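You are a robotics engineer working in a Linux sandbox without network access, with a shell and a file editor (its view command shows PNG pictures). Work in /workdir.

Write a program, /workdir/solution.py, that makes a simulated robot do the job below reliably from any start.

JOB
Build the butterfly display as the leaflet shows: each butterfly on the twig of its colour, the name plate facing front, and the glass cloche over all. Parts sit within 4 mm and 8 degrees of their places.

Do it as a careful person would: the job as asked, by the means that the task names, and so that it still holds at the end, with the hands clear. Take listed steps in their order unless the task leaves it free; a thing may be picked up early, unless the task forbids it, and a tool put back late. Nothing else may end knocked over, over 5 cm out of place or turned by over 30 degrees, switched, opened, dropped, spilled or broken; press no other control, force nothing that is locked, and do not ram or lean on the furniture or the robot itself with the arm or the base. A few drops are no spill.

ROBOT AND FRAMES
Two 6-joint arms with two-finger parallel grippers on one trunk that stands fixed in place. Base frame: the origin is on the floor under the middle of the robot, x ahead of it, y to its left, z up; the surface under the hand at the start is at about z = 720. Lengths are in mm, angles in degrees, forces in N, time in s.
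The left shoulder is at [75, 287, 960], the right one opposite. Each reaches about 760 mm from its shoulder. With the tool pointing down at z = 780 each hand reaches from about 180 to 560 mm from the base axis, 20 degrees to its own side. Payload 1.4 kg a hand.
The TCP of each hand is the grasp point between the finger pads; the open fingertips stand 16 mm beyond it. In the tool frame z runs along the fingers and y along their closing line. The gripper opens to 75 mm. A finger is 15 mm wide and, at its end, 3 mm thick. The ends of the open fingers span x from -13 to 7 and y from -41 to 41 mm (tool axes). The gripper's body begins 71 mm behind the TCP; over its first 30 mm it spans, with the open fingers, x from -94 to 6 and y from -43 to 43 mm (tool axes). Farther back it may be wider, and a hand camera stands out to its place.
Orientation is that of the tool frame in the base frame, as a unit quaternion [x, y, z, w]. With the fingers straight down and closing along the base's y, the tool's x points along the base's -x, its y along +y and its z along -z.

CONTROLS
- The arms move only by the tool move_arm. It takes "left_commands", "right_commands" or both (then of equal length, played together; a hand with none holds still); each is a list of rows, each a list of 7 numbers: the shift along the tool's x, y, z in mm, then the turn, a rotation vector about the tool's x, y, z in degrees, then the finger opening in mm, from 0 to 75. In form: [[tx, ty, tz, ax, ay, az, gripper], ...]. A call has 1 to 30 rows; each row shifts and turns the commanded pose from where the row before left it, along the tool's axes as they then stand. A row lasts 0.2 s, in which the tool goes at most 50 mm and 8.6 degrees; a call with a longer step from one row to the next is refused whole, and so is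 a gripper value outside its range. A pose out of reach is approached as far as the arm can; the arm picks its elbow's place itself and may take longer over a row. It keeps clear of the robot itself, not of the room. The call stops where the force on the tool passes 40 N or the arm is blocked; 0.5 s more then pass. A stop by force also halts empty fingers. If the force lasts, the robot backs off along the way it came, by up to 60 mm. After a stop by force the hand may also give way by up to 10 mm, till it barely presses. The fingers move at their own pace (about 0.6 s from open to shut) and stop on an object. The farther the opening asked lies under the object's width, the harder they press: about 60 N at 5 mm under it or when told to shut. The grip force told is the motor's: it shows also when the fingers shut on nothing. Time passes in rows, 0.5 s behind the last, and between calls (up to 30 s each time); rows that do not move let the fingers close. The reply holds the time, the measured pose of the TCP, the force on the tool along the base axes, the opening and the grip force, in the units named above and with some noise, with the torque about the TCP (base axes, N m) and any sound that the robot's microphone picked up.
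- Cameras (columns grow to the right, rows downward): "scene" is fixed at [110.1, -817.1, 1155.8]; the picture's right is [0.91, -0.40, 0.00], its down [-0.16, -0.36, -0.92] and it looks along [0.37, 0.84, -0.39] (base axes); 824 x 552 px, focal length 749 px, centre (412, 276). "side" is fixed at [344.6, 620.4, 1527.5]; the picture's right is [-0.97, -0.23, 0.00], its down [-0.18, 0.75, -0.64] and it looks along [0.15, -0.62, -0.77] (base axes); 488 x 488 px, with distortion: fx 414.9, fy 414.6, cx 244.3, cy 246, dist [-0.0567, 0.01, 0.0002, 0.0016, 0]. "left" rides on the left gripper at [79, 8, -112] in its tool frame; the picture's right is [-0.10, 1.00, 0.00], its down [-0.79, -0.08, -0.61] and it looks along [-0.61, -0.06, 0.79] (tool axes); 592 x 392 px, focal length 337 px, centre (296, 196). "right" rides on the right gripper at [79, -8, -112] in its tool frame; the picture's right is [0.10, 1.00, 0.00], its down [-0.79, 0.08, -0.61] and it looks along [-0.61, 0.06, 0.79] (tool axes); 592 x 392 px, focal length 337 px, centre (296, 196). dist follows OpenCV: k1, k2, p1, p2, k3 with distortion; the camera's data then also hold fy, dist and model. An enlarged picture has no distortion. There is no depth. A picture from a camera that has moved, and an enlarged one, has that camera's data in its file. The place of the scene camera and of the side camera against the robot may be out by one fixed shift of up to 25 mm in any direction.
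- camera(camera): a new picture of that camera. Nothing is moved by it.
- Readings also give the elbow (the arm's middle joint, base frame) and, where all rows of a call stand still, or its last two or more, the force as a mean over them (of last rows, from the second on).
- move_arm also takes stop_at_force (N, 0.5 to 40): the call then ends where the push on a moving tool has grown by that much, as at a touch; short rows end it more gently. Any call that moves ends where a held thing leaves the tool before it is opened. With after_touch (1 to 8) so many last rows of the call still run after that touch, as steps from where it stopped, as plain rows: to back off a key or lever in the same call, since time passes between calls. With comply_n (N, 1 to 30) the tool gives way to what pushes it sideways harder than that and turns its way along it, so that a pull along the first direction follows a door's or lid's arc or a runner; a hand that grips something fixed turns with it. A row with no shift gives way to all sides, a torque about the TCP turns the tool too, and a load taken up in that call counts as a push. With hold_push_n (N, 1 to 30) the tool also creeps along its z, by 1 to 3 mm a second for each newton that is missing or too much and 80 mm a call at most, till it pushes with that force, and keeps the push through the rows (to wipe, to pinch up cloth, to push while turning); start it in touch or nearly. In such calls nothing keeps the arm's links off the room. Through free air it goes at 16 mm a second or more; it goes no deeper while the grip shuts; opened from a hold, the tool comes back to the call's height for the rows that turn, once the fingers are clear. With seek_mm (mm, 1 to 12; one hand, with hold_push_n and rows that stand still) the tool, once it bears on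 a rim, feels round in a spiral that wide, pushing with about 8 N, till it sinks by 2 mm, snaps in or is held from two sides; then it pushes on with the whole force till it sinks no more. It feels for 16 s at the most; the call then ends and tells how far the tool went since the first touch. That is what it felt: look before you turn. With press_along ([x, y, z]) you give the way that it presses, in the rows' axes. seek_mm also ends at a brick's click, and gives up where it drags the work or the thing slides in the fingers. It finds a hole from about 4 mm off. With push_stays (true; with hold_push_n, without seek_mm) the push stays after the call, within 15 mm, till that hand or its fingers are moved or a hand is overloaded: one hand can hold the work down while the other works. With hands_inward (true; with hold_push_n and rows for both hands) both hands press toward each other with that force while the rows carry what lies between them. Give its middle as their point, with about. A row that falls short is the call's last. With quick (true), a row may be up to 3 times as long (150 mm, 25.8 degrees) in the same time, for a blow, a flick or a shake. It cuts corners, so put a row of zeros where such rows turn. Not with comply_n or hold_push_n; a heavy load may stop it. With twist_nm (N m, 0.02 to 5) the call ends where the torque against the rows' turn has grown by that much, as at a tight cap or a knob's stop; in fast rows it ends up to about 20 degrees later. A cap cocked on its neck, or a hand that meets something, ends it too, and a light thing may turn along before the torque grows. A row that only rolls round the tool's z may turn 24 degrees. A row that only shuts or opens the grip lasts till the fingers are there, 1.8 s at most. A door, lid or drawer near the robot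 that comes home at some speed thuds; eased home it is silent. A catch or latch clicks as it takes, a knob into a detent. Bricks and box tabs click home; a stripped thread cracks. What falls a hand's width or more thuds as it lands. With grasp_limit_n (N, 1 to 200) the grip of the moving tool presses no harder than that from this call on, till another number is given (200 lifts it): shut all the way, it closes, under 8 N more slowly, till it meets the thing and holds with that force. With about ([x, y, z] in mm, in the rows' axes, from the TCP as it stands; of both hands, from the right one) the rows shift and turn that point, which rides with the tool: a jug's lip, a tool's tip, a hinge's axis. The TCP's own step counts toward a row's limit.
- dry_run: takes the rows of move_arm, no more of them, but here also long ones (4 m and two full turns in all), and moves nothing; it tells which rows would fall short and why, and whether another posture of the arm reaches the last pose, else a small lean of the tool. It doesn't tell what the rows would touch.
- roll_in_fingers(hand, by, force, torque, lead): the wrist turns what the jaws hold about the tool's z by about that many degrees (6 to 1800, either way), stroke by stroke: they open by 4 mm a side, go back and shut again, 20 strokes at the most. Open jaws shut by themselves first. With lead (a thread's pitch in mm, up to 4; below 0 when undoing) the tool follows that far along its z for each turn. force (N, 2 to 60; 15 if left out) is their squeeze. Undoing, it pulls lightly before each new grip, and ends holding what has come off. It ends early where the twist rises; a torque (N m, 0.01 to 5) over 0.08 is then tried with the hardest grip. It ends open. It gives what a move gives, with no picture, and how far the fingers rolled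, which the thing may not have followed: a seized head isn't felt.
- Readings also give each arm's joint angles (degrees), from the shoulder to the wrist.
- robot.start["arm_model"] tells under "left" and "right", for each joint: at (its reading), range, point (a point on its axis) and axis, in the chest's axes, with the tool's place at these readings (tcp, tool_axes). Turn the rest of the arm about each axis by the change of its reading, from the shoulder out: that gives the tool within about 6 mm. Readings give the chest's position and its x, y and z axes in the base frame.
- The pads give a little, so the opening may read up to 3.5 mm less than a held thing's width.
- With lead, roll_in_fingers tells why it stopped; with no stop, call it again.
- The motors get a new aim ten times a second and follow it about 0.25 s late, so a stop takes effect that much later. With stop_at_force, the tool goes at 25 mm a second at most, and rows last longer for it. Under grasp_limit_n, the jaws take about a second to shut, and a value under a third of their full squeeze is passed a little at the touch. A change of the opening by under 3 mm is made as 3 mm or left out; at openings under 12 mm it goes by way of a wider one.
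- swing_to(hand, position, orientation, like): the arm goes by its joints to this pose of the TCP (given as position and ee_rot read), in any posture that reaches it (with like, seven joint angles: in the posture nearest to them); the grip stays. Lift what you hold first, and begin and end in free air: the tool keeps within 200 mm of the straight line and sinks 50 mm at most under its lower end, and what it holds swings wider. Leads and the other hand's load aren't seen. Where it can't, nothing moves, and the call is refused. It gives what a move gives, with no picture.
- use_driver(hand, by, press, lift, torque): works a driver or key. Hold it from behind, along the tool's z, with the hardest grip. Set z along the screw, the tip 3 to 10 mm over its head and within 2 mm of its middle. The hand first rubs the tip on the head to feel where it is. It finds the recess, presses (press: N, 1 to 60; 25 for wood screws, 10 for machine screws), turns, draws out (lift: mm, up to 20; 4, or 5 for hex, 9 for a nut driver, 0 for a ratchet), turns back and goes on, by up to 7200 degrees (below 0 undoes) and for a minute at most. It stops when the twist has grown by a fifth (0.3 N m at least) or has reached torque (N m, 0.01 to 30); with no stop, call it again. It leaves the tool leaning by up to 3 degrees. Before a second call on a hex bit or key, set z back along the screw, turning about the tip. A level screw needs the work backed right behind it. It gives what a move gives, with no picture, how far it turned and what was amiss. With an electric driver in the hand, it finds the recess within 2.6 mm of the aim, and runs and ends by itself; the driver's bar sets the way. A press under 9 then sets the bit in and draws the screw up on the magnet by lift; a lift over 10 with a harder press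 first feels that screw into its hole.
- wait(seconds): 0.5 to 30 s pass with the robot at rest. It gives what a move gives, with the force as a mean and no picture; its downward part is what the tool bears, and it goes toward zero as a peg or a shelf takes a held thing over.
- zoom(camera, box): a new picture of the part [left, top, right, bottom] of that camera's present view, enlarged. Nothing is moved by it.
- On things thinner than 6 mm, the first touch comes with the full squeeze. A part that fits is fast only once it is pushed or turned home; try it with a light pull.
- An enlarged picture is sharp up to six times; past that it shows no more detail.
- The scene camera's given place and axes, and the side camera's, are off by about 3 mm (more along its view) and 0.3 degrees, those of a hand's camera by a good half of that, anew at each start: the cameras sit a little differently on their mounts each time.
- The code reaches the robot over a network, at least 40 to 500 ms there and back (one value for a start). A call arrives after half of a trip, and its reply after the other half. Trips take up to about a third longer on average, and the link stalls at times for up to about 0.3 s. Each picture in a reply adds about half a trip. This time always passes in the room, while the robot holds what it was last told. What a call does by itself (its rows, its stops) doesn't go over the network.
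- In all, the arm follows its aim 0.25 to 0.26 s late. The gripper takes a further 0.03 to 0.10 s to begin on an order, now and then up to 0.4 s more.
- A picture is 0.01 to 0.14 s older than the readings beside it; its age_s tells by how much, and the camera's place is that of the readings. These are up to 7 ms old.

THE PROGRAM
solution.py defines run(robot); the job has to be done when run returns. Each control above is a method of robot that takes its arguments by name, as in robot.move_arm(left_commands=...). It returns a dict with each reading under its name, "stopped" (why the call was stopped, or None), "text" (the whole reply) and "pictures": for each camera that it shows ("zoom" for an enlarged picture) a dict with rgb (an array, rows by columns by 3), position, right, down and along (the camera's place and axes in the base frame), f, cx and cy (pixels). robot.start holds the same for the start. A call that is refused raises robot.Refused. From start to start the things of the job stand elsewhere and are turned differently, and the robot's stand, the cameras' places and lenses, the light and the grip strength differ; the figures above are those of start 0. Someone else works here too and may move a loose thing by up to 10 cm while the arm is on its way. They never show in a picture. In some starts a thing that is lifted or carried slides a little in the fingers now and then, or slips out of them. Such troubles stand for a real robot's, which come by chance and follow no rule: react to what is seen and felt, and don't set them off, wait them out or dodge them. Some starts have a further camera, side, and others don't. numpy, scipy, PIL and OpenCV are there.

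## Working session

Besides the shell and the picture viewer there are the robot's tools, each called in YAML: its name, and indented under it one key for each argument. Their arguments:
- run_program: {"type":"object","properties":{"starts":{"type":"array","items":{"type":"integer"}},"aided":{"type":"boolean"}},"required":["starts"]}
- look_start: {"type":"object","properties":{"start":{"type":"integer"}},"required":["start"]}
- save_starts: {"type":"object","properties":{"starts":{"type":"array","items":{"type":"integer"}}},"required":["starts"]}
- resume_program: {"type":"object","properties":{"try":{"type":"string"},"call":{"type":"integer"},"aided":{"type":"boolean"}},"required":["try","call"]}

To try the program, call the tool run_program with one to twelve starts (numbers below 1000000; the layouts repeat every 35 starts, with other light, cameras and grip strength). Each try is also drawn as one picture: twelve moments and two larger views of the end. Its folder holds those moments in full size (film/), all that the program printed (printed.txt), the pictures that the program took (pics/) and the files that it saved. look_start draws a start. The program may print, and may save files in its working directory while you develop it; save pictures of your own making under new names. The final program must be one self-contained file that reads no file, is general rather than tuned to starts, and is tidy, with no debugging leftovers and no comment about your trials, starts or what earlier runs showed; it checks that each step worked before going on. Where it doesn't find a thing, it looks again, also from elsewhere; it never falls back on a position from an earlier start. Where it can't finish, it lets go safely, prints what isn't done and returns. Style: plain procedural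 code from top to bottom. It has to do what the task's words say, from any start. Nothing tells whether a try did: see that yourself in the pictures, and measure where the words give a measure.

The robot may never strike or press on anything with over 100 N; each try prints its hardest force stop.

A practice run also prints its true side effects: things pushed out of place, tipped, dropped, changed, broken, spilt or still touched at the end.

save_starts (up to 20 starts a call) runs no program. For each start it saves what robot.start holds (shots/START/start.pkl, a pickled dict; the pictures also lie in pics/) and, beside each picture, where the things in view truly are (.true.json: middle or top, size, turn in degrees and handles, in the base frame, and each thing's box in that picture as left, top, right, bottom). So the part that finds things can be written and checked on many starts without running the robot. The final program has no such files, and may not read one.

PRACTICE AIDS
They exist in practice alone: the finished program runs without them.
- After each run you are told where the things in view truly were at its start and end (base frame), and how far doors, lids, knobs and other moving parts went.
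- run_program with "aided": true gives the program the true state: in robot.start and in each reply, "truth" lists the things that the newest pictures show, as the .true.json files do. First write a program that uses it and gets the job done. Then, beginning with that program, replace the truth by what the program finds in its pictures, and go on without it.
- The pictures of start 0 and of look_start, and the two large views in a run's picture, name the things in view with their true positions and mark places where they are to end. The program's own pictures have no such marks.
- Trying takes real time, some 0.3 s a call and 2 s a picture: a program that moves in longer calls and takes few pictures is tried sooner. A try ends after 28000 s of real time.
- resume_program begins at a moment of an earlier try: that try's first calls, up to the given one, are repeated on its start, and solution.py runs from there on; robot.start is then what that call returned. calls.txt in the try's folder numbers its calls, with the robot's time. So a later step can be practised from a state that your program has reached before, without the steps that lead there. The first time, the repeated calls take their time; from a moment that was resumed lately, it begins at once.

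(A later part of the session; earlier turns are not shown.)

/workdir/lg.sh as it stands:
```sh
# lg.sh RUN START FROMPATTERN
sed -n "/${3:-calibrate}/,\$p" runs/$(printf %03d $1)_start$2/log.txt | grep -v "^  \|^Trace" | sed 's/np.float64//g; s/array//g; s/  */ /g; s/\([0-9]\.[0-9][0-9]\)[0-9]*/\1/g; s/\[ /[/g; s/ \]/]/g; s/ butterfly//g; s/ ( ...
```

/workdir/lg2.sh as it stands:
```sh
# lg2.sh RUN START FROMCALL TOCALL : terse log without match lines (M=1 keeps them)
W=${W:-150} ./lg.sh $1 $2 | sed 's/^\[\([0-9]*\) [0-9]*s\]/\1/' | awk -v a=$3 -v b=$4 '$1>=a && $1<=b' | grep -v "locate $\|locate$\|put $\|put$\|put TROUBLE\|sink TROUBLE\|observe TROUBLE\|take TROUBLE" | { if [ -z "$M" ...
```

```bash
cd /workdir && cat src/h_handling.py
```

```text
# ---------------------------------------------------------------- handling

HOVER, GENTLE_GRIP, FULL_GRIP, CLOCHE_MASS = 12.0, 40, 200, 0.54
HELD_DOUBTS = {"cloche": (3, 3, 3, 1.5, 1.5, 0.1), **dict.fromkeys(BUTTERFLIES, (2, 2, 2, 4, 4, 0.2))}
CLOCHE_STAGES = (185, 150, 104, 60, 24)


def check_hold(cell, arm):
    """Notices when the fingers have lost their part, and notes where that was."""
    if arm["holds"] and not max(arm["gripped"] - 5, 1.5) < arm["width"] < arm["gripped"] + 5:
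        cell["hints"][arm["holds"]] = tool_of(arm)[:2, 3]
        arm.update(holds=None, load=0.0)
        raise Trouble("it is not in the fingers")


def back_off(cell, arm):
    """Opens the fingers a little and draws the hand back along them."""
    set_fingers(cell, arm, min(max(arm["width"], arm["gripped"]) + SPARE_OPENING - 2, OPEN))
    tool = tool_of(arm)
    for back, speed in ((14, 0.15), (BACK_OFF, 0.4)):
        nudge(cell, arm, tool @ shift(0, 0, -back), speed=speed)


def lift(cell, arm, height):
    """Raises the held part straight up, slowly at first."""
    start, done = arm["joints"], 0
    while done < height:
        done = min(done + (40 if done else 16), height)
        drive(cell, arm, arm["aim"] + raised(arm, start, done) - arm["joints"], 0.3 if done > 16 else 0.15)
        check_hold(cell, arm)


def glance(cell, arm, name, pose):
    """A part's pose as one picture by the hand before it shows it; a rough outline does not tell its distance."""
    (point, radius), doubt = focus_of(name, pose, 8), (2.5, 0.1) if name == "cloche" else (2, 0.5)
    picture = photograph(cell, arm, point, radius)
    if len(outline(picture, name, pose, standing_pieces(cell, [name]))[0]) < 20:
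        return pose
    seen, rating = match(cell, [picture], name, pose, doubt)
    if rating < 0.45:
        for step in ring(4.5, 0, sides=8) @ picture["pose"][:3, :3].T:
            other, other_rating = match(cell, [picture], name, shift(step) @ pose, doubt)
            if other_rating - 0.1 > rating:
                seen, rating = other, other_rating - 0.1
    if rating < 0.3:
        raise Trouble("it is no longer where it was")
    view = unit(point - picture["pose"][:3, 3]) * (name in ("snail", "fir cone"))
    return shift(view * (view @ (point - middle_of(name, seen)))) @ seen


def take(cell, name, move):
    """Grips a part as planned and lifts it, unless the last looks on the way show it seated."""
    arm, pose = cell["arms"][move["hand"]], cell["poses"][name]
    grip = move["aim"] @ move["tool"]
    arm.update(opening=min(move["width"] + SPARE_OPENING, OPEN), gripped=move["width"])
    travel(cell, arm, motor_joints(arm, pose @ grip @ shift(0, 0, -BACK_OFF)))
    for back in (BACK_OFF, 20):
        settle(cell, arm, pose @ grip @ shift(0, 0, -back), 2.5)
        pose = glance(cell, arm, name, pose)
    cell["poses"][name] = pose
    if is_seated(cell, name):
        return nudge(cell, arm, pose @ grip @ shift(0, 0, -BACK_OFF))
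    settle(cell, arm, pose @ grip @ shift(0, 0, -7), 1.5, 2)
    settle(cell, arm, pose @ grip, 1.0)
    held = inv(tool_of(arm)) @ pose @ move["aim"]
    set_fingers(cell, arm, 0.0, grasp_limit_n=GENTLE_GRIP)
    if not max(move["width"] - 4.5, 1.5) < arm["width"] < move["width"] + 4:
        back_off(cell, arm)
        raise Trouble("the fingers did not shut on it")
    if name in BUTTERFLIES:
        set_fingers(cell, arm, 0.0, grasp_limit_n=FULL_GRIP)
    arm.update(holds=name, held=held, drift=np.zeros(3), watched=np.zeros(3), gripped=arm["width"],
               load=CLOCHE_MASS * (name == "cloche"))
    cell["poses"].pop(name)
    lift(cell, arm, CLOCHE_LIFT if name == "cloche" else LIFT)


def watch(cell, arm, points, distances):
    """Brings the other hand's camera to a new side from which it sees these points.

    It looks along the fingers' closing line if it can, as their own camera looks across that.
    """
    watcher, middle = other_arm(cell, arm), points.mean(axis=0)
    joints, eyes = viewpoints(watcher, middle, distances, (0, 12, 24, 34, 44, 54))
    blockers = standing_pieces(cell) + arm_pieces(arm, arm["joints"], arm["width"])
    blockers += placed_pieces(arm["holds"], held_pose(arm))
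    blind, views = np.mean([hidden(point, eyes, blockers) for point in points], axis=0), unit(eyes - middle)
    if arm["holds"] == "cloche":
        slant = 60 * (unit(views[:, :2]) @ unit(arm["watched"][:2])) ** 2 + 60 * np.abs(views[:, 2] - 0.6)
    else:
        slant = 9 / (0.15 + (views @ tool_of(arm)[:3, 1]) ** 2) + 10 * views[:, 2]
        slant += 15 * (views @ arm["watched"] > 0.96)
    costs = (70 * blind + slant + norm(eyes - middle) / 25 + np.abs(joints - watcher["joints"]).max(axis=1) / 15
             + RANDOM.uniform(0, 3, len(eyes)))
    if not go_to_best(cell, watcher, joints, costs, 35) and arm["holds"] == "cloche":
        raise Trouble("the other hand finds no place to watch from")
    arm["watched"] = unit((tool_of(watcher) @ watcher["camera"])[:3, 3] - middle)


def watch_rim(cell, arm):
    watch(cell, arm, apply(held_pose(arm), ring(82, 0, sides=12)) * (1, 1, 0.7), (340, 400, 460))


def pictures_of(cell, arm, seat):
    """Pictures of the held part and its seat: by its own hand's camera, then by the other's."""
    name, pose, watcher = arm["holds"], held_pose(arm), other_arm(cell, arm)
    if name != "cloche":
        point = (middle_of(name, pose) + seat[:3, 3]) / 2
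        return [photograph(cell, each, point, SHAPES[name]["radius"] + 25) for each in (arm, watcher)]
    point, radius = (pose[:3, 3] + seat[:3, 3]) / 2, 90 + 0.35 * (pose[2, 3] - seat[2, 3])
    pictures = [photograph(cell, arm, *focus_of(name, pose, 8)), photograph(cell, watcher, point, radius)]
    watch_rim(cell, arm)
    return pictures + [photograph(cell, watcher, point, radius)]


def shares_found(fit):
    """For each picture of a fit, the share of the outline that was found; little outline counts as mostly found."""
    return (fit["found"] + 7) / (fit["sought"] + 10)


def fit_held(cell, pictures, name, start):
    """Fits a held part near a pose; the farther off a fit lies, the better its outline has to match."""
    doubt = np.array(HELD_DOUBTS.get(name, (2, 2, 2, 4, 4, 4)))
    blockers, top = standing_pieces(cell), apply(start, 1.4 * SHAPES[name]["middle"])
    view = unit(top - pictures[0]["pose"][:3, 3])

    def merit(fit):
        change = inv(start) @ fit["pose"]
        return (fit["support"] + shares_found(fit).mean()) / 2 - 0.015 * np.sqrt(norm(change[:3, 3]) + tilt_of(change))

    def best_from(poses):
        return max((fit_edges(pictures, name, pose, doubt, blockers, slack=TIGHT) for pose in poses), key=merit)

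    rocks = np.zeros((1, 6)) if name == "cloche" else np.r_[np.zeros((1, 6)), 4 * np.eye(6)[3:5], -4 * np.eye(6)[3:5]]
    best = best_from([*moved(start, rocks, top), search(pictures, name, [start], doubt, blockers)[0]])
    for widening in (2, 3, 4):
        if shares_found(best).min() < (0.4 if name == "cloche" else 0.6):
            depths = [shift(side * 3 * (widening - 1) * view) @ start for side in (-1, 1) if name != "cloche"]
            fit = best_from([search(pictures, name, [start], widening * doubt, blockers)[0], *depths])
            best = fit if merit(fit) > merit(best) + 0.05 else best
    return best


def observe(cell, arm, host, place):
    """The held part's pose against its host as the cameras see it, and how far the arm's readings are out."""
    name, read = arm["holds"], held_pose(arm)
    taken = pictures_of(cell, arm, cell["poses"][host] @ place)
    taken[0]["pose"] = shift(arm["drift"]) @ taken[0]["pose"]
    pictures = registered(cell, taken, host, placed_pieces(name, read))
    if not pictures and host != "tray":
        raise HostMissing("the %s is not seen where it was" % host)
    if host in STANDS and pictures[0]["adrift"]:
        raise Trouble("its own hand's camera does not make out the %s" % host)
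    pictures = pictures or taken
    change = apply(pictures[0]["pose"] @ inv(taken[0]["pose"]), read[:3, 3]) - read[:3, 3]
    for picture in pictures[1:]:
        picture["other_arm"] = [(piece, shift(arm["drift"] + change) @ pose) for piece, pose in picture["other_arm"]]
    fit = fit_held(cell, pictures, name, shift(change) @ read)
    if fit["support"] < 0.33 or (name != "cloche" and shares_found(fit).min() < 0.35):
        raise Trouble("it does not sit in the fingers as expected")
    return fit["pose"], arm["drift"] + change


def measure(cell, arm, host, place):
    """Notes how the part is seen to sit in the fingers; gives the change in mm and degrees."""
    before = held_pose(arm)
    pose, arm["drift"] = observe(cell, arm, host, place)
    arm["held"] = inv(tool_of(arm)) @ pose
    change = inv(before) @ pose
    return norm(change[:3, 3]), tilt_of(change)


def over(cell, arm, host, place, height):
    """The tool's pose that has the held part at a height over a place on a host."""
    return shift(0, 0, height) @ cell["poses"][host] @ place @ inv(arm["held"])


def line_up(cell, arm, host, place, entry):
    """Brings the held part just over a place on a host, as both cameras see it."""
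    travel(cell, arm, motor_joints(arm, over(cell, arm, host, place, entry + HOVER + 8)))
    settle(cell, arm, over(cell, arm, host, place, entry + HOVER), 2.5, 2)
    rings = [ring(radius, entry + height, sides=5)
             for radius, height in ((5, 1), (5, HOVER / 2), (5, HOVER), (5, HOVER + 5), (8, HOVER + entry + 2))]
    watch(cell, arm, apply(cell["poses"][host] @ place, np.concatenate(rings)), (230, 280, 340, 420, 520))
    for index in range(5):
        distance, angle = measure(cell, arm, host, place)
        stages = np.array([over(cell, arm, host, place, height) for height in (0, entry + HOVER)])
        if angle > 10 or joint_room(rough_joints(arm, stages)).min() < 0:
            raise Trouble("it has turned in the fingers")
        if index and distance < 1 and angle < 1.5:
            break
        settle(cell, arm, over(cell, arm, host, place, entry + 4.5), 1.2, 4)


def line_up_cloche(cell, arm, place):
    """Lowers the cloche over the display by stages, each after looks at its rim from two sides."""
    offset = held_pose(arm)[:3, 3] - (cell["poses"]["base"] @ place)[:3, 3]
    height = offset[2] if norm(offset[:2]) < 20 else CLOCHE_STAGES[0]
    if norm(offset[:2]) >= 20:
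        travel(cell, arm, motor_joints(arm, over(cell, arm, "base", place, height + 3)))
    watch_rim(cell, arm)
    for stage in [height] + [stage for stage in CLOCHE_STAGES if stage < height - 5]:
        for step in np.linspace(height, stage, int((height - stage) / 16) + 2)[1:]:
            settle(cell, arm, over(cell, arm, "base", place, step), 1.5, 3)
        for _ in range(4):
            if measure(cell, arm, "base", place)[0] < 2:
                break
            settle(cell, arm, over(cell, arm, "base", place, stage), 1.2, 4)
        height = stage


def sink(cell, arm, host, place, entry):
    """Lowers the held part into its seat, and sees at two depths that it is going in.

    Once it is in a branch, it takes that to the middle of its play.
    """
    def offset():
        return (inv(goal) @ held_pose(arm))[:3, 3]

    def aim(height, share):
        approach(cell, arm, goal @ shift(0, 0, height) @ inv(arm["held"]), share)
        check_hold(cell, arm)

    def is_seen_down_to(height):
        pose = observe(cell, arm, host, place)[0]
        seen = (inv(cell["poses"][host] @ place) @ pose)[:3, 3]
        return norm(seen[:2]) < 5 and seen[2] < height

    goal = cell["poses"][host] @ place
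    for _ in range(2):
        for index in range(10):
            if norm(offset()[:2]) < 0.45 + 0.07 * index and entry - 0.5 < offset()[2] < entry + 3.5:
                break
            aim(entry + 2, 0.75)
        hovering = arm["aim"]
        for share in (1.0, 0.7):
            if offset()[2] > entry - 4.5 and norm(offset()[:2]) < 3:
                aim(entry - 6, share)
        if offset()[2] < entry - 2:
            break
        drive(cell, arm, hovering, 0.15)
    if offset()[2] < entry - 2 and is_seen_down_to(entry - 2.8):
        middle = (true_seat(cell, host) if host in STANDS else cell["poses"][host]) @ place
        goal = frame(between(goal, middle, 0.6)[:3, :3], middle[:3, 3])
        for share in (1.0, 0.8, 0.8):
            if offset()[2] > 1.5 or (norm(offset()[:2]) > 1.5 and host in STANDS):
                aim(0.3, share)
        for index in range(3):
            if not is_seen_down_to(3.2):
                break
            if host not in STANDS or abs(yaws_of(cell, host)[1]) < 1.8 or index == 2:
                return
            way = (middle - true_seat(cell, host) @ spin(2, yaws_of(cell, host)[1]) @ place)[:2, 3]
            goal[:2, 3] = held_pose(arm)[:2, 3] + way
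            aim(0.3, 1.0)
    drive(cell, arm, hovering, 0.15)
    raise Trouble("it does not go in")


def let_go(cell, arm, pose):
    """Eases the held part's weight off the arm and releases it; it then has this pose."""
    if arm["load"]:
        arm["load"] = 0.0
        nudge(cell, arm, pose @ inv(arm["held"]), speed=0.1)
        settle(cell, arm, pose @ inv(arm["held"]), 2, 2)
    cell["poses"][arm["holds"]] = pose
    arm["holds"] = None
    back_off(cell, arm)


def lay(cell, arm, pose):
    """Lays the held part on the tray at this pose, if there is a way there."""
    tool = pose @ inv(arm["held"])
    if not try_travel(cell, arm, motor_joints(arm, shift(0, 0, 25) @ tool)):
        return False
    settle(cell, arm, shift(0, 0, 10) @ tool, 2, 2)
    settle(cell, arm, tool, 1.5, 2)
    let_go(cell, arm, held_pose(arm))
    return True


def put(cell, arm, move):
    """Takes the held part to the end of a planned move and lets go of it there."""
    name = arm["holds"]
    host, entry = SEATS[name][0] if move["final"] else "tray", SEATS[name][2]
    place = inv(cell["poses"][host]) @ move["end"]
    if not move["final"] and height_over_floor(name, move["end"]) < 1:
        if not lay(cell, arm, move["end"]):
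            raise Trouble("there is no clear way to where it can be gripped anew")
        return
    if name == "cloche":
        line_up_cloche(cell, arm, place)
    else:
        line_up(cell, arm, host, place, entry)
    sink(cell, arm, host, place, entry)
    let_go(cell, arm, cell["poses"][host] @ place)


def set_down(cell, arm):
    """Lays the held part on a free place of the tray as it is held, and lets go."""
    name, cloud = arm["holds"], obstacles(cell, arm)
    for spot in free_spots(cloud, 0):
        for yaw, pitch in itertools.product((0, 40, -40), (0, 20, 35)):
            tool = shift(spot) @ pointing(yaw, pitch)
            tool = shift(0, 0, max(-height_over_floor(name, tool @ arm["held"]), TRAY + 22)) @ tool
            if joint_room(rough_joints(arm, tool)) > 3 and gap_at(arm, tool, arm["width"], cloud) > 3:
                if lay(cell, arm, tool @ arm["held"]):
                    return
    raise Trouble("there is no place to set it down")


def is_seated(cell, name):
    """Whether a part is in its seat; a butterfly that has been tried often, or has passed before, may be turned more."""
    error = inv(seat_of(cell, name)) @ cell["poses"][name]
    tilt, yaw, offset = tilt_of(error), np.abs(yaws_of(cell, name)).max(), apply(error, PIVOT) - PIVOT
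    if name == "cloche":
        return norm(offset[:2]) < 5 and offset[2] < 3.2 and tilt < 2
    leeway = np.interp(cell["tries"][name], (1, 6, 9), (5, 6.3, 180)) + 1.5 * (name in cell["done"])
    straight = name in ROUND or yaw < (leeway if name in BUTTERFLIES else 20)
    return norm(offset[:2]) < 4 and offset[2] < 3 and tilt < 10 and straight


def seen_seated(cell, pictures, name):
    """Whether these pictures show a part in its seat."""
    pictures = registered(cell, pictures, SEATS[name][0]) or pictures
    doubt = (2.5, 0.1) if name == "cloche" else (1.5, 3)
    pose, rating = match(cell, pictures, name, cell["poses"][name], doubt, (0.5, 0.08))
    if rating > 0.4:
        cell["poses"][name] = pose
    return rating > 0.4 and is_seated(cell, name)


def recover(cell, arm, move, trouble, attempt):
    """Lifts a part that did not go in; if its host is missing, makes way and looks for the base."""
    name, missing = arm["holds"], isinstance(trouble, HostMissing)
    if norm(held_pose(arm)[:2, 3] - move["end"][:2, 3]) < 25:
        height = CLOCHE_LIFT if name == "cloche" and (missing or attempt > 3) else 30
        lift(cell, arm, move["end"][2, 3] + height - held_pose(arm)[2, 3])
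    if missing:
        if name != "cloche":
            try_travel(cell, arm, REST)
        seek_base(cell)


def deliver(cell, arm, move):
    """Puts the held part down, by new plans if need be; gives the move that did it, or None if it was laid aside."""
    name = arm["holds"]
    for attempt in range(7):
        try:
            put(cell, arm, move)
            return move
        except Trouble as trouble:
            check_hold(cell, arm)
            if not arm["holds"]:
                raise
            print("%s: %s; trying again" % (name, trouble))
            recover(cell, arm, move, trouble, attempt)
        move = plan(cell, name, regrip=attempt > 3)
        if not move:
            break
    return set_down(cell, arm)


def install(cell, name):
    """Moves a part once, into its seat or toward it; tells whether it is then seen seated."""
    locate(cell, name)
    if is_seated(cell, name):
        return True
    if name != "cloche":
        mind_cloche(cell, cell["poses"][name][:3, 3])
    move = plan(cell, name)
    if not move:
        raise Trouble("no grip reaches both the part and its seat")
    arm = cell["arms"][move["hand"]]
    take(cell, name, move)
    if not arm["holds"]:
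        return True
    move = deliver(cell, arm, move)
    if not move or not move["final"]:
        return False
    lookers = [arm] if name == "cloche" else cell["arms"].values()
    return seen_seated(cell, [photograph(cell, each, *focus_of(name, move["end"], 25)) for each in lookers], name)
```

```bash
cd /workdir && cat src/z_main.py && cat src/a_geometry.py
```

```text
# --------------------------------------------------------------------- job

STEPS = (("fir cone", "snail", "toadstool", "name plate"),
         ("lower branch",),
         ("blue butterfly", "white butterfly", "green butterfly", "orange butterfly"),
         ("upper branch",),
         ("pink butterfly", "yellow butterfly", "purple butterfly", "teal butterfly", "red butterfly"),
         ("cloche",))
TRIES = 12


def prepare(cell):
    """Finds the base, learns each arm's errors from it and looks where the parts are."""
    for arm in cell["arms"].values():
        follow(cell, arm, [arm["joints"], REST])
    for _ in range(3):
        find_base(cell)
        if all(calibrate(cell, cell["arms"][hand]) for hand in HANDS[::-1]):
            return take_stock(cell)
    raise Trouble("the hand cameras do not see the base well")


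def review(cell):
    """Looks over the display from both sides; small parts that are not seen seated are no longer done."""
    pictures, middle = [], apply(cell["poses"]["base"], (0, 0, 55))
    for arm in cell["arms"].values():
        pictures += look_at(cell, arm, middle, 110, 2, (280, 340, 400))
    follow_base(cell, pictures)
    cell["done"] = [name for name in cell["done"] if name in STANDS or seen_seated(cell, pictures, name)]


def complete(cell, names):
    """Works on these parts until all are seated; a stubborn one waits while the others go in."""
    tries = cell["tries"]
    while any(name not in cell["done"] for name in names):
        name = min((name for name in names if name not in cell["done"]), key=lambda name: tries[name] // 4)
        if tries[name] >= TRIES:
            raise Trouble("the %s would not go into its place" % name)
        tries[name] += 1
        try:
            if install(cell, name):
                cell["done"].append(name)
                if name in STANDS:
                    seat = seat_of(cell, name)
                    cell["poses"][name] = seat @ spin(2, turn_of(inv(seat) @ cell["poses"][name])[2])
        except Trouble as trouble:
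            print("%s: %s" % (name, trouble))
            if holder_of(cell, name):
                raise


def run(robot):
    cell = dict(robot=robot, poses={}, hints={}, done=[], tries=dict.fromkeys(SEATS, 0),
                arms={hand: new_arm(robot.start, hand) for hand in HANDS})
    due = []
    try:
        prepare(cell)
        for step in STEPS:
            due += step
            complete(cell, due)
            if len(step) > 1:
                review(cell)
                complete(cell, due[::-1])
    except (Trouble, robot.Refused) as trouble:
        print("Stopped: %s." % trouble)
    for arm in cell["arms"].values():
        try:
            if arm["holds"]:
                set_down(cell, arm)
            stand_back(cell, arm)
        except (Trouble, robot.Refused) as trouble:
            print("The %s hand is not clear: %s." % (arm["hand"], trouble))
    missing = [name for step in STEPS for name in step
               if name not in cell["done"] or (name not in ROUND and abs(yaws_of(cell, name)[0]) > 8)]
    print("Not done: %s." % ", ".join(missing) if missing else "The display is complete.")
"""Builds the butterfly display: ornaments and name plate, lower branch, four
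butterflies, upper branch, five butterflies, glass cloche.

Lengths are in mm and angles in degrees. Poses are 4x4 matrices in the table
frame: its origin is the middle of the moss as first seen, x points away from
the name plate's slot and z up.
"""
import itertools

import cv2
import numpy as np
from scipy.spatial import ConvexHull, cKDTree
from scipy.spatial.transform import Rotation

HANDS = ("left", "right")
OTHER = {"left": "right", "right": "left"}
UP = np.array([0.0, 0.0, 1.0])
MOSS_HEIGHT, TRAY, TABLE = 765.0, -36.0, -45.0


class Trouble(Exception):
    """A step did not work; the text says how."""


class HostMissing(Trouble):
    """What a part is to go into is not where it was."""


# ---------------------------------------------------------------- geometry

def turn(vector):
    return Rotation.from_rotvec(np.radians(vector)).as_matrix()


def turn_of(matrix):
    return np.degrees(Rotation.from_matrix(matrix[..., :3, :3]).as_rotvec())


def frame(rotation=np.eye(3), position=(0, 0, 0)):
    rotation, position = np.asarray(rotation), np.asarray(position)
    shape = np.broadcast_shapes(rotation.shape[:-2], position.shape[:-1])
    pose = np.zeros(shape + (4, 4))
    pose[..., :3, :3], pose[..., :3, 3], pose[..., 3, 3] = rotation, position, 1
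    return pose


def shift(*position):
    return frame(position=position if len(position) == 3 else position[0])


def spin(axis, angle):
    """Pose turned about coordinate axis 0, 1 or 2; angle may be an array."""
    angle = np.radians(angle)
    pose = np.tile(np.eye(4), np.shape(angle) + (1, 1))
    a, b = (axis + 1) % 3, (axis + 2) % 3
    pose[..., a, a] = pose[..., b, b] = np.cos(angle)
    pose[..., b, a] = np.sin(angle)
    pose[..., a, b] = -np.sin(angle)
    return pose


def twist(vector):
    return frame(turn(vector[3:6]), vector[:3])


def inv(pose):
    return np.linalg.inv(pose)


def apply(pose, points):
    return np.asarray(points, float) @ pose[:3, :3].T + pose[:3, 3]


def norm(vectors):
    return np.sqrt(np.einsum("...i,...i", vectors, vectors))


def unit(vectors):
    return vectors / np.maximum(norm(vectors), 1e-9)[..., None]


def tilt_of(pose):
    return np.degrees(np.arccos(np.clip(pose[..., 2, 2], -1, 1)))


def heading(vector):
    return np.degrees(np.arctan2(vector[1], vector[0]))


def wrap(angle):
    return (angle + 180) % 360 - 180


def swing(start, end):
    """The least rotation that takes one direction to another."""
    axis = np.cross(start, end) + [1e-9, 0, 0]
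    angle = np.degrees(np.arctan2(norm(axis), np.sum(start * end, axis=-1)))
    return turn(unit(axis) * angle[..., None])


def between(start, end, share):
    rotation = start[:3, :3] @ turn(turn_of(inv(start) @ end) * share)
    return frame(rotation, start[:3, 3] + share * (end[:3, 3] - start[:3, 3]))


def pointing(yaw, pitch=0.0, roll=0.0):
    """Tool axes with the fingers down, then pitched toward the heading yaw."""
    return spin(2, yaw) @ spin(1, -np.asarray(pitch)) @ spin(0, roll) @ spin(1, 180)


def least_squares(residuals, start, rounds, soft):
    """Gauss-Newton fit that discounts residuals beyond soft after two rounds."""
    values = np.array(start, float)
    for index in range(rounds):
        now = residuals(values)
        slopes = np.array([(residuals(values + step) - now) * 1e3
                           for step in np.eye(len(values)) * 1e-3])
        weights = 1 / (1 + (now / soft) ** 2 * (index > 1))
        values -= np.linalg.solve(slopes * weights @ slopes.T, slopes @ (weights * now))
    return values


# -------------------------------------------------------------- kinematics

SHOULDER = {"left": (60, 300, 960.1), "right": (60, -300, 960.1)}
WRIST_TO_TOOL = shift(166.3, 0, -44) @ spin(1, 90)
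STRAIGHT_ELBOW = 13.8
JOINT_LOW = np.array([-110, -88, 17, -88, -88, -118])
JOINT_HIGH = np.array([110, 118, 175, 88, 88, 118])
LINK_MASSES = ((1, 1.5, (0, 0, 132)), (2, 1.0, (122, 0, 30)), (3, 0.45, (74, 0, 40)),
               (4, 0.4, (35, 0, 0)), (6, 0.6, (-40, 0, -90)))
JOINT_FLEX = np.array([0, 0.04, 0.02, 0.36, 0.7, 0])
JOINT_PLAY = np.array([0, 0.1, 0, 0.08, 0.08, 0.04])
FIRST_JOINT_PLAY = 0.1
MOTOR_GIVE = np.array([0, 0.72, 0.72, 5.7, 5.7, 0])
# how far friction holds each motor back, and how fast that builds up when the joint turns round
FRICTION_LAG = np.array([0.1, 0.32, 0.14, 0.1, 0.15, 0.1])
FRICTION_RATE = np.array([0.8, 3.5, 1.2, 0.8, 1.1, 1.1])


def links(hand, joints):
    """Frames of the six links and of the tool, in the robot's frame."""
    q = np.moveaxis(np.asarray(joints, float), -1, 0)
    steps = [shift(SHOULDER[hand]) @ spin(2, q[0]), shift(20, 0, 0) @ spin(1, q[1]),
             shift(0, 0, 264) @ spin(1, q[2] - 90), shift(245, 0, 60) @ spin(1, q[3]),
             shift(74, 0, 0) @ spin(2, q[4]), spin(0, q[5]), WRIST_TO_TOOL]
    return list(itertools.accumulate(steps, np.matmul))


def joints_for(hand, poses):
    """Elbow-up joint angles for tool poses in the robot's frame; NaN beyond reach."""
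    wrist = poses @ inv(WRIST_TO_TOOL)
    x, y, z = np.moveaxis(wrist[..., :3, 3] - SHOULDER[hand], -1, 0)
    first = np.degrees(np.arctan2(y, x))
    local = spin(2, -first) @ wrist
    fifth = np.degrees(np.arcsin(np.clip(local[..., 1, 0], -1, 1)))
    sixth = np.degrees(np.arctan2(-local[..., 1, 2], local[..., 1, 1]))
    dip = np.arctan2(-local[..., 2, 0], local[..., 0, 0])
    dip = np.where(dip < -np.pi / 2, dip + 2 * np.pi, dip)
    out, up = np.hypot(x, y) - 20 - 74 * np.cos(dip), z + 74 * np.sin(dip)
    span, forearm = np.hypot(out, up), np.hypot(245, 60)
    with np.errstate(invalid="ignore"):
        at_shoulder = np.arccos((264 ** 2 + span ** 2 - forearm ** 2) / (2 * 264 * span))
        at_elbow = np.arccos((264 ** 2 + forearm ** 2 - span ** 2) / (2 * 264 * forearm))
    second = np.degrees(np.arctan2(out, up) - at_shoulder)
    third = 180 - np.degrees(at_elbow - np.arctan2(60, 245))
    fourth = np.degrees(dip) - second - third + 90
    return np.stack([first, second, third, fourth, fifth, sixth], axis=-1)


def joint_room(joints):
    """Degrees to the nearest joint limit; the elbow ends where the arm is straight."""
    room = np.minimum(joints - JOINT_LOW, JOINT_HIGH - joints).min(axis=-1)
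    return np.nan_to_num(np.minimum(room, (joints[..., 2] - 24) / 3), nan=-99)


def torques_of(hand, joints, masses):
    """The torques in N m that (link, kg, place) masses put on the joints."""
    frames = links(hand, joints)
    torques = np.zeros(np.shape(joints))
    for link, mass, middle in masses:
        place = frames[link] @ np.r_[middle, 1]
        for joint, axis in enumerate((2, 1, 1, 1, 2, 0)[:link + 1]):
            arm, way = place - frames[joint][..., 3], frames[joint][..., axis]
            lever = arm[..., 0] * way[..., 1] - arm[..., 1] * way[..., 0]
            torques[..., joint] += lever * mass * 0.00981
    return torques


def sag(hand, joints, load):
    """How far the links hang below the motors' angles under their weight and a load (kg)."""
    torques = torques_of(hand, joints, LINK_MASSES + ((6, load, (0, 0, 0)),))
    return JOINT_FLEX * torques + JOINT_PLAY * np.tanh(torques / 0.05)


def give(arm, joints):
    """How far the soft motors yield to the arm's load."""
    return MOTOR_GIVE * torques_of(arm["hand"], joints, [(6, arm["load"], (0, 0, 9))])


def shortfall(arm, joints):
    """What an almost straight arm loses of the lead that its tool has over the readings."""
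    first, bend = np.radians(joints[..., 0]), np.radians(joints[..., 2] - STRAIGHT_ELBOW)
    outward = np.abs(arm["lead"][0] * np.cos(first) + arm["lead"][1] * np.sin(first))
    kept = np.clip(22.5 * np.sin(bend) / (outward + 1e-6), 0, 1)
    return np.multiply.outer(1 - kept, np.r_[arm["lead"], 0])


def true_tool(arm, joints):
    """Where the tool truly is in the table frame at these motor angles."""
    bent = joints + arm["offsets"] + sag(arm["hand"], joints, arm["load"])
    bent[..., 0] += arm["play"]
    return arm["mount"] @ shift(-shortfall(arm, joints)) @ links(arm["hand"], bent)[-1]


def rough_joints(arm, poses, rounds=3):
    """Motor angles for tool poses of the table frame, leaving out the sag."""
    poses, short = inv(arm["mount"]) @ poses, np.zeros(3)
    for _ in range(rounds):
        joints = joints_for(arm["hand"], shift(short) @ poses) - arm["offsets"]
        short = shortfall(arm, joints)
    return joints


def motor_joints(arm, pose):
    """The motor angles that bring the tool to this pose of the table frame."""
    joints = rough_joints(arm, pose, 10)
    joints[0] -= arm["play"]
    return joints - sag(arm["hand"], joints, arm["load"])
```

```bash
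cd /workdir && M=1 W=220 ./lg2.sh 27 41 876 900 | cut -c1-240; ls runs/027_start41 runs/027_start41/film; ls runs/027_start41/pics | tail -8; tail -12 runs/027_start41/calls.txt | cut -c1-300
```

```text
880 match #317 [875, 878, 880] cloche [57.8 351.3 -36.2 0.1 0.3 -0.] d[-0.2 0.7 -0. 0. 0.1 0.] r0.77 s0.90
880 is_seated cloche False [57.8 351.3 -27.9 0.1 0.3 -0.]
880 plan cloche merit -2 left [3 3 200] y40 p60
883 match #318 [883] cloche [57.8 351.9 -35.3 0.1 0.3 -0.] d[-0.1 0.6 0.9 -0. -0. -0.] r0.69 s0.79
886 match #319 [886] cloche [57.6 352.6 -35.1 0.1 0.3 -0.] d[-0.2 0.7 0.2 -0. -0. -0.] r0.63 s0.67
886 is_seated cloche False [57.6 352.6 -26.8 0.1 0.3 -0.]
892 ! left stopped in row 12 (left hand): the held thing left the tool; the commanded pose is now the measured one []
892 PRINT cloche: it is not in the fingers
892 ===== cloche
894 locate TROUBLE the left arm met something
894 PRINT cloche: the left arm met something
894 ===== cloche
896 locate TROUBLE the left arm met something
896 PRINT cloche: the left arm met something
896 ===== cloche
898 locate TROUBLE the left arm met something
898 PRINT cloche: the left arm met something
898 ===== cloche
900 locate TROUBLE the left arm met something
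900 PRINT cloche: the left arm met something
900 ABORT
900 PRINT calls 900 robot time 1509 real 1998 cpu 191 rss 534
runs/027_start41:
calls.txt
cp0075.pkl
cp0120.pkl
cp0132.pkl
cp0160.pkl
cp0222.pkl
cp0269.pkl
cp0319.pkl
cp0363.pkl
cp0409.pkl
cp0452.pkl
cp0492.pkl
cp0545.pkl
cp0595.pkl
cp0639.pkl
cp0685.pkl
cp0731.pkl
cp0776.pkl
cp0817.pkl
cp0873.pkl
cp0892.pkl
cp0894.pkl
cp0896.pkl
cp0898.pkl
film
film.png
log.pkl
log.txt
p0004.pkl
p0004.png
p0005.pkl
p0005.png
p0007.pkl
p0007.png
p0009.pkl
p0009.png
p0011.pkl
p0011.png
p0013.pkl
p0013.png
p0015.pkl
p0015.png
p0017.pkl
p0017.png
p0019.pkl
p0019.png
p0021.pkl
p0021.png
p0023.pkl
p0023.png
p0025.pkl
p0025.png
p0028.pkl
p0028.png
p0030.pkl
p0030.png
p0032.pkl
p0032.png
p0034.pkl
p0034.png
p0036.pkl
p0036.png
p0038.pkl
p0038.png
p0040.pkl
p0040.png
p0042.pkl
p0042.png
p0044.pkl
p0044.png
p0046.pkl
p0046.png
p0049.pkl
p0049.png
p0051.pkl
p0051.png
p0053.pkl
p0053.png
p0055.pkl
p0055.png
p0057.pkl
p0057.png
p0059.pkl
p0059.png
p0061.pkl
p0061.png
p0063.pkl
p0063.png
p0065.pkl
p0065.png
p0067.pkl
p0067.png
p0069.pkl
p0069.png
p0071.pkl
p0071.png
p0073.pkl
p0073.png
p0075.pkl
p0075.png
p0077.pkl
p0077.png
p0079.pkl
p0079.png
p0081.pkl
p0081.png
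p0083.pkl
p0083.png
p0085.pkl
p0085.png
p0087.pkl
p0087.png
p0089.pkl
p0089.png
p0100.pkl
p0100.png
p0101.pkl
p0101.png
p0105.pkl
p0105.png
p0106.pkl
p0106.png
p0111.pkl
p0111.png
p0112.pkl
p0112.png
p0114.pkl
p0114.png
p0115.pkl
p0115.png
p0119.pkl
p0119.png
p0120.pkl
p0120.png
p0122.pkl
p0122.png
p0124.pkl
p0124.png
p0126.pkl
p0126.png
p0128.pkl
p0128.png
p0130.pkl
p0130.png
p0132.pkl
p0132.png
p0134.pkl
p0134.png
p0136.pkl
p0136.png
p0138.pkl
p0138.png
p0140.pkl
p0140.png
p0142.pkl
p0142.png
p0144.pkl
p0144.png
p0147.pkl
p0147.png
p0162.pkl
p0162.png
p0164.pkl
p0164.png
p0166.pkl
p0166.png
p0168.pkl
p0168.png
p0170.pkl
p0170.png
p0174.pkl
p0174.png
p0176.pkl
p0176.png
p0185.pkl
p0185.png
p0186.pkl
p0186.png
p0189.pkl
p0189.png
p0190.pkl
p0190.png
p0193.pkl
p0193.png
p0194.pkl
p0194.png
p0196.pkl
p0196.png
p0197.pkl
p0197.png
p0204.pkl
p0204.png
p0205.pkl
p0205.png
p0209.pkl
p0209.png
p0210.pkl
p0210.png
p0213.pkl
p0213.png
p0214.pkl
p0214.png
p0216.pkl
p0216.png
p0217.pkl
p0217.png
p0221.pkl
p0221.png
p0222.pkl
p0222.png
p0224.pkl
p0224.png
p0226.pkl
p0226.png
p0228.pkl
p0228.png
p0230.pkl
p0230.png
p0232.pkl
p0232.png
p0234.pkl
p0234.png
p0237.pkl
p0237.png
p0248.pkl
p0248.png
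p0249.pkl
p0249.png
p0254.pkl
p0254.png
p0255.pkl
p0255.png
p0260.pkl
p0260.png
p0261.pkl
p0261.png
p0263.pkl
p0263.png
p0264.pkl
p0264.png
p0268.pkl
p0268.png
p0269.pkl
p0269.png
p0272.pkl
p0272.png
p0274.pkl
p0274.png
p0277.pkl
p0277.png
p0279.pkl
p0279.png
p0288.pkl
p0288.png
p0289.pkl
p0289.png
p0292.pkl
p0292.png
p0293.pkl
p0293.png
p0296.pkl
p0296.png
p0297.pkl
p0297.png
p0300.pkl
p0300.png
p0301.pkl
p0301.png
p0303.pkl
p0303.png
p0304.pkl
p0304.png
p0308.pkl
p0308.png
p0309.pkl
p0309.png
p0312.pkl
p0312.png
p0314.pkl
p0314.png
p0317.pkl
p0317.png
p0319.pkl
p0319.png
p0322.pkl
p0322.png
p0324.pkl
p0324.png
p0326.pkl
p0326.png
p0328.pkl
p0328.png
p0330.pkl
p0330.png
p0332.pkl
p0332.png
p0341.pkl
p0341.png
p0342.pkl
p0342.png
p0345.pkl
p0345.png
p0346.pkl
p0346.png
p0348.pkl
p0348.png
p0349.pkl
p0349.png
p0354.pkl
p0354.png
p0355.pkl
p0355.png
p0357.pkl
p0357.png
p0358.pkl
p0358.png
p0362.pkl
p0362.png
p0363.pkl
p0363.png
p0366.pkl
p0366.png
p0368.pkl
p0368.png
p0371.pkl
p0371.png
p0373.pkl
p0373.png
p0383.pkl
p0383.png
p0384.pkl
p0384.png
p0387.pkl
p0387.png
p0388.pkl
p0388.png
p0390.pkl
p0390.png
p0391.pkl
p0391.png
p0392.pkl
p0392.png
p0393.pkl
p0393.png
p0400.pkl
p0400.png
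p0401.pkl
p0401.png
p0403.pkl
p0403.png
p0404.pkl
p0404.png
p0408.pkl
p0408.png
p0409.pkl
p0409.png
p0411.pkl
p0411.png
p0413.pkl
p0413.png
p0416.pkl
p0416.png
p0418.pkl
p0418.png
p0430.pkl
p0430.png
p0431.pkl
p0431.png
p0433.pkl
p0433.png
p0434.pkl
p0434.png
p0439.pkl
p0439.png
p0440.pkl
p0440.png
p0443.pkl
p0443.png
p0444.pkl
p0444.png
p0446.pkl
p0446.png
p0447.pkl
p0447.png
p0451.pkl
p0451.png
p0452.pkl
p0452.png
p0455.pkl
p0455.png
p0457.pkl
p0457.png
p0459.pkl
p0459.png
p0461.pkl
p0461.png
p0472.pkl
p0472.png
p0473.pkl
p0473.png
p0478.pkl
p0478.png
p0479.pkl
p0479.png
p0483.pkl
p0483.png
p0484.pkl
p0484.png
p0486.pkl
p0486.png
p0487.pkl
p0487.png
p0491.pkl
p0491.png
p0492.pkl
p0492.png
p0494.pkl
p0494.png
p0496.pkl
p0496.png
p0499.pkl
p0499.png
p0502.pkl
p0502.png
p0512.pkl
p0512.png
p0513.pkl
p0513.png
p0517.pkl
p0517.png
p0518.pkl
p0518.png
p0522.pkl
p0522.png
p0523.pkl
p0523.png
p0526.pkl
p0526.png
p0527.pkl
p0527.png
p0529.pkl
p0529.png
p0530.pkl
p0530.png
p0534.pkl
p0534.png
p0535.pkl
p0535.png
p0538.pkl
p0538.png
p0540.pkl
p0540.png
p0543.pkl
p0543.png
p0545.pkl
p0545.png
p0548.pkl
p0548.png
p0550.pkl
p0550.png
p0552.pkl
p0552.png
p0554.pkl
p0554.png
p0557.pkl
p0557.png
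p0559.pkl
p0559.png
p0574.pkl
p0574.png
p0575.pkl
p0575.png
p0580.pkl
p0580.png
p0581.pkl
p0581.png
p0586.pkl
p0586.png
p0587.pkl
p0587.png
p0589.pkl
p0589.png
p0590.pkl
p0590.png
p0594.pkl
p0594.png
p0595.pkl
p0595.png
p0598.pkl
p0598.png
p0600.pkl
p0600.png
p0604.pkl
p0604.png
p0606.pkl
p0606.png
p0620.pkl
p0620.png
p0621.pkl
p0621.png
p0623.pkl
p0623.png
p0624.pkl
p0624.png
p0630.pkl
p0630.png
p0631.pkl
p0631.png
p0633.pkl
p0633.png
p0634.pkl
p0634.png
p0638.pkl
p0638.png
p0639.pkl
p0639.png
p0641.pkl
p0641.png
p0643.pkl
p0643.png
p0645.pkl
p0645.png
p0647.pkl
p0647.png
p0658.pkl
p0658.png
p0659.pkl
p0659.png
p0662.pkl
p0662.png
p0663.pkl
p0663.png
p0666.pkl
p0666.png
p0667.pkl
p0667.png
p0670.pkl
p0670.png
p0671.pkl
p0671.png
p0676.pkl
p0676.png
p0677.pkl
p0677.png
p0679.pkl
p0679.png
p0680.pkl
p0680.png
p0684.pkl
p0684.png
p0685.pkl
p0685.png
p0687.pkl
p0687.png
p0689.pkl
p0689.png
p0691.pkl
p0691.png
p0693.pkl
p0693.png
p0704.pkl
p0704.png
p0705.pkl
p0705.png
p0710.pkl
p0710.png
p0711.pkl
p0711.png
p0716.pkl
p0716.png
p0717.pkl
p0717.png
p0719.pkl
p0719.png
p0720.pkl
p0720.png
p0724.pkl
p0724.png
p0725.pkl
p0725.png
p0727.pkl
p0727.png
p0728.pkl
p0728.png
p0734.pkl
p0734.png
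p0736.pkl
p0736.png
p0738.pkl
p0738.png
p0740.pkl
p0740.png
p0751.pkl
p0751.png
p0752.pkl
p0752.png
p0757.pkl
p0757.png
p0758.pkl
p0758.png
p0761.pkl
p0761.png
p0762.pkl
p0762.png
p0767.pkl
p0767.png
p0768.pkl
p0768.png
p0770.pkl
p0770.png
p0771.pkl
p0771.png
p0775.pkl
p0775.png
p0776.pkl
p0776.png
p0778.pkl
p0778.png
p0780.pkl
p0780.png
p0782.pkl
p0782.png
p0784.pkl
p0784.png
p0795.pkl
p0795.png
p0796.pkl
p0796.png
p0798.pkl
p0798.png
p0799.pkl
p0799.png
p0807.pkl
p0807.png
p0808.pkl
p0808.png
p0811.pkl
p0811.png
p0812.pkl
p0812.png
p0816.pkl
p0816.png
p0817.pkl
p0817.png
p0820.pkl
p0820.png
p0822.pkl
p0822.png
p0824.pkl
p0824.png
p0827.pkl
p0827.png
p0837.pkl
p0837.png
p0838.pkl
p0838.png
p0843.pkl
p0843.png
p0844.pkl
p0844.png
p0847.pkl
p0847.png
p0848.pkl
p0848.png
p0851.pkl
p0851.png
p0852.pkl
p0852.png
p0854.pkl
p0854.png
p0855.pkl
p0855.png
p0857.pkl
p0857.png
p0858.pkl
p0858.png
p0862.pkl
p0862.png
p0863.pkl
p0863.png
p0866.pkl
p0866.png
p0868.pkl
p0868.png
p0871.pkl
p0871.png
p0873.pkl
p0873.png
p0875.pkl
p0875.png
p0878.pkl
p0878.png
p0880.pkl
p0880.png
p0883.pkl
p0883.png
p0886.pkl
p0886.png
pics
printed.txt
solution.py

runs/027_start41/film:
00_0s.png
01_37s.png
02_92s.png
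03_165s.png
04_233s.png
05_380s.png
06_523s.png
07_800s.png
08_938s.png
09_1100s.png
10_1353s.png
11_1509s.png
937_zoom.json
937_zoom.png
939_zoom.json
939_zoom.png
942_zoom.json
942_zoom.png
945_zoom.json
945_zoom.png
889 1483.0 s move_arm
890 1484.3 s move_arm
891 1486.7 s move_arm
892 1490.3 s move_arm
893 1493.8 s move_arm
894 1495.4 s move_arm
895 1497.0 s move_arm
896 1499.2 s move_arm
897 1501.2 s move_arm
898 1503.8 s move_arm
899 1505.8 s move_arm
900 1508.7 s move_arm
```

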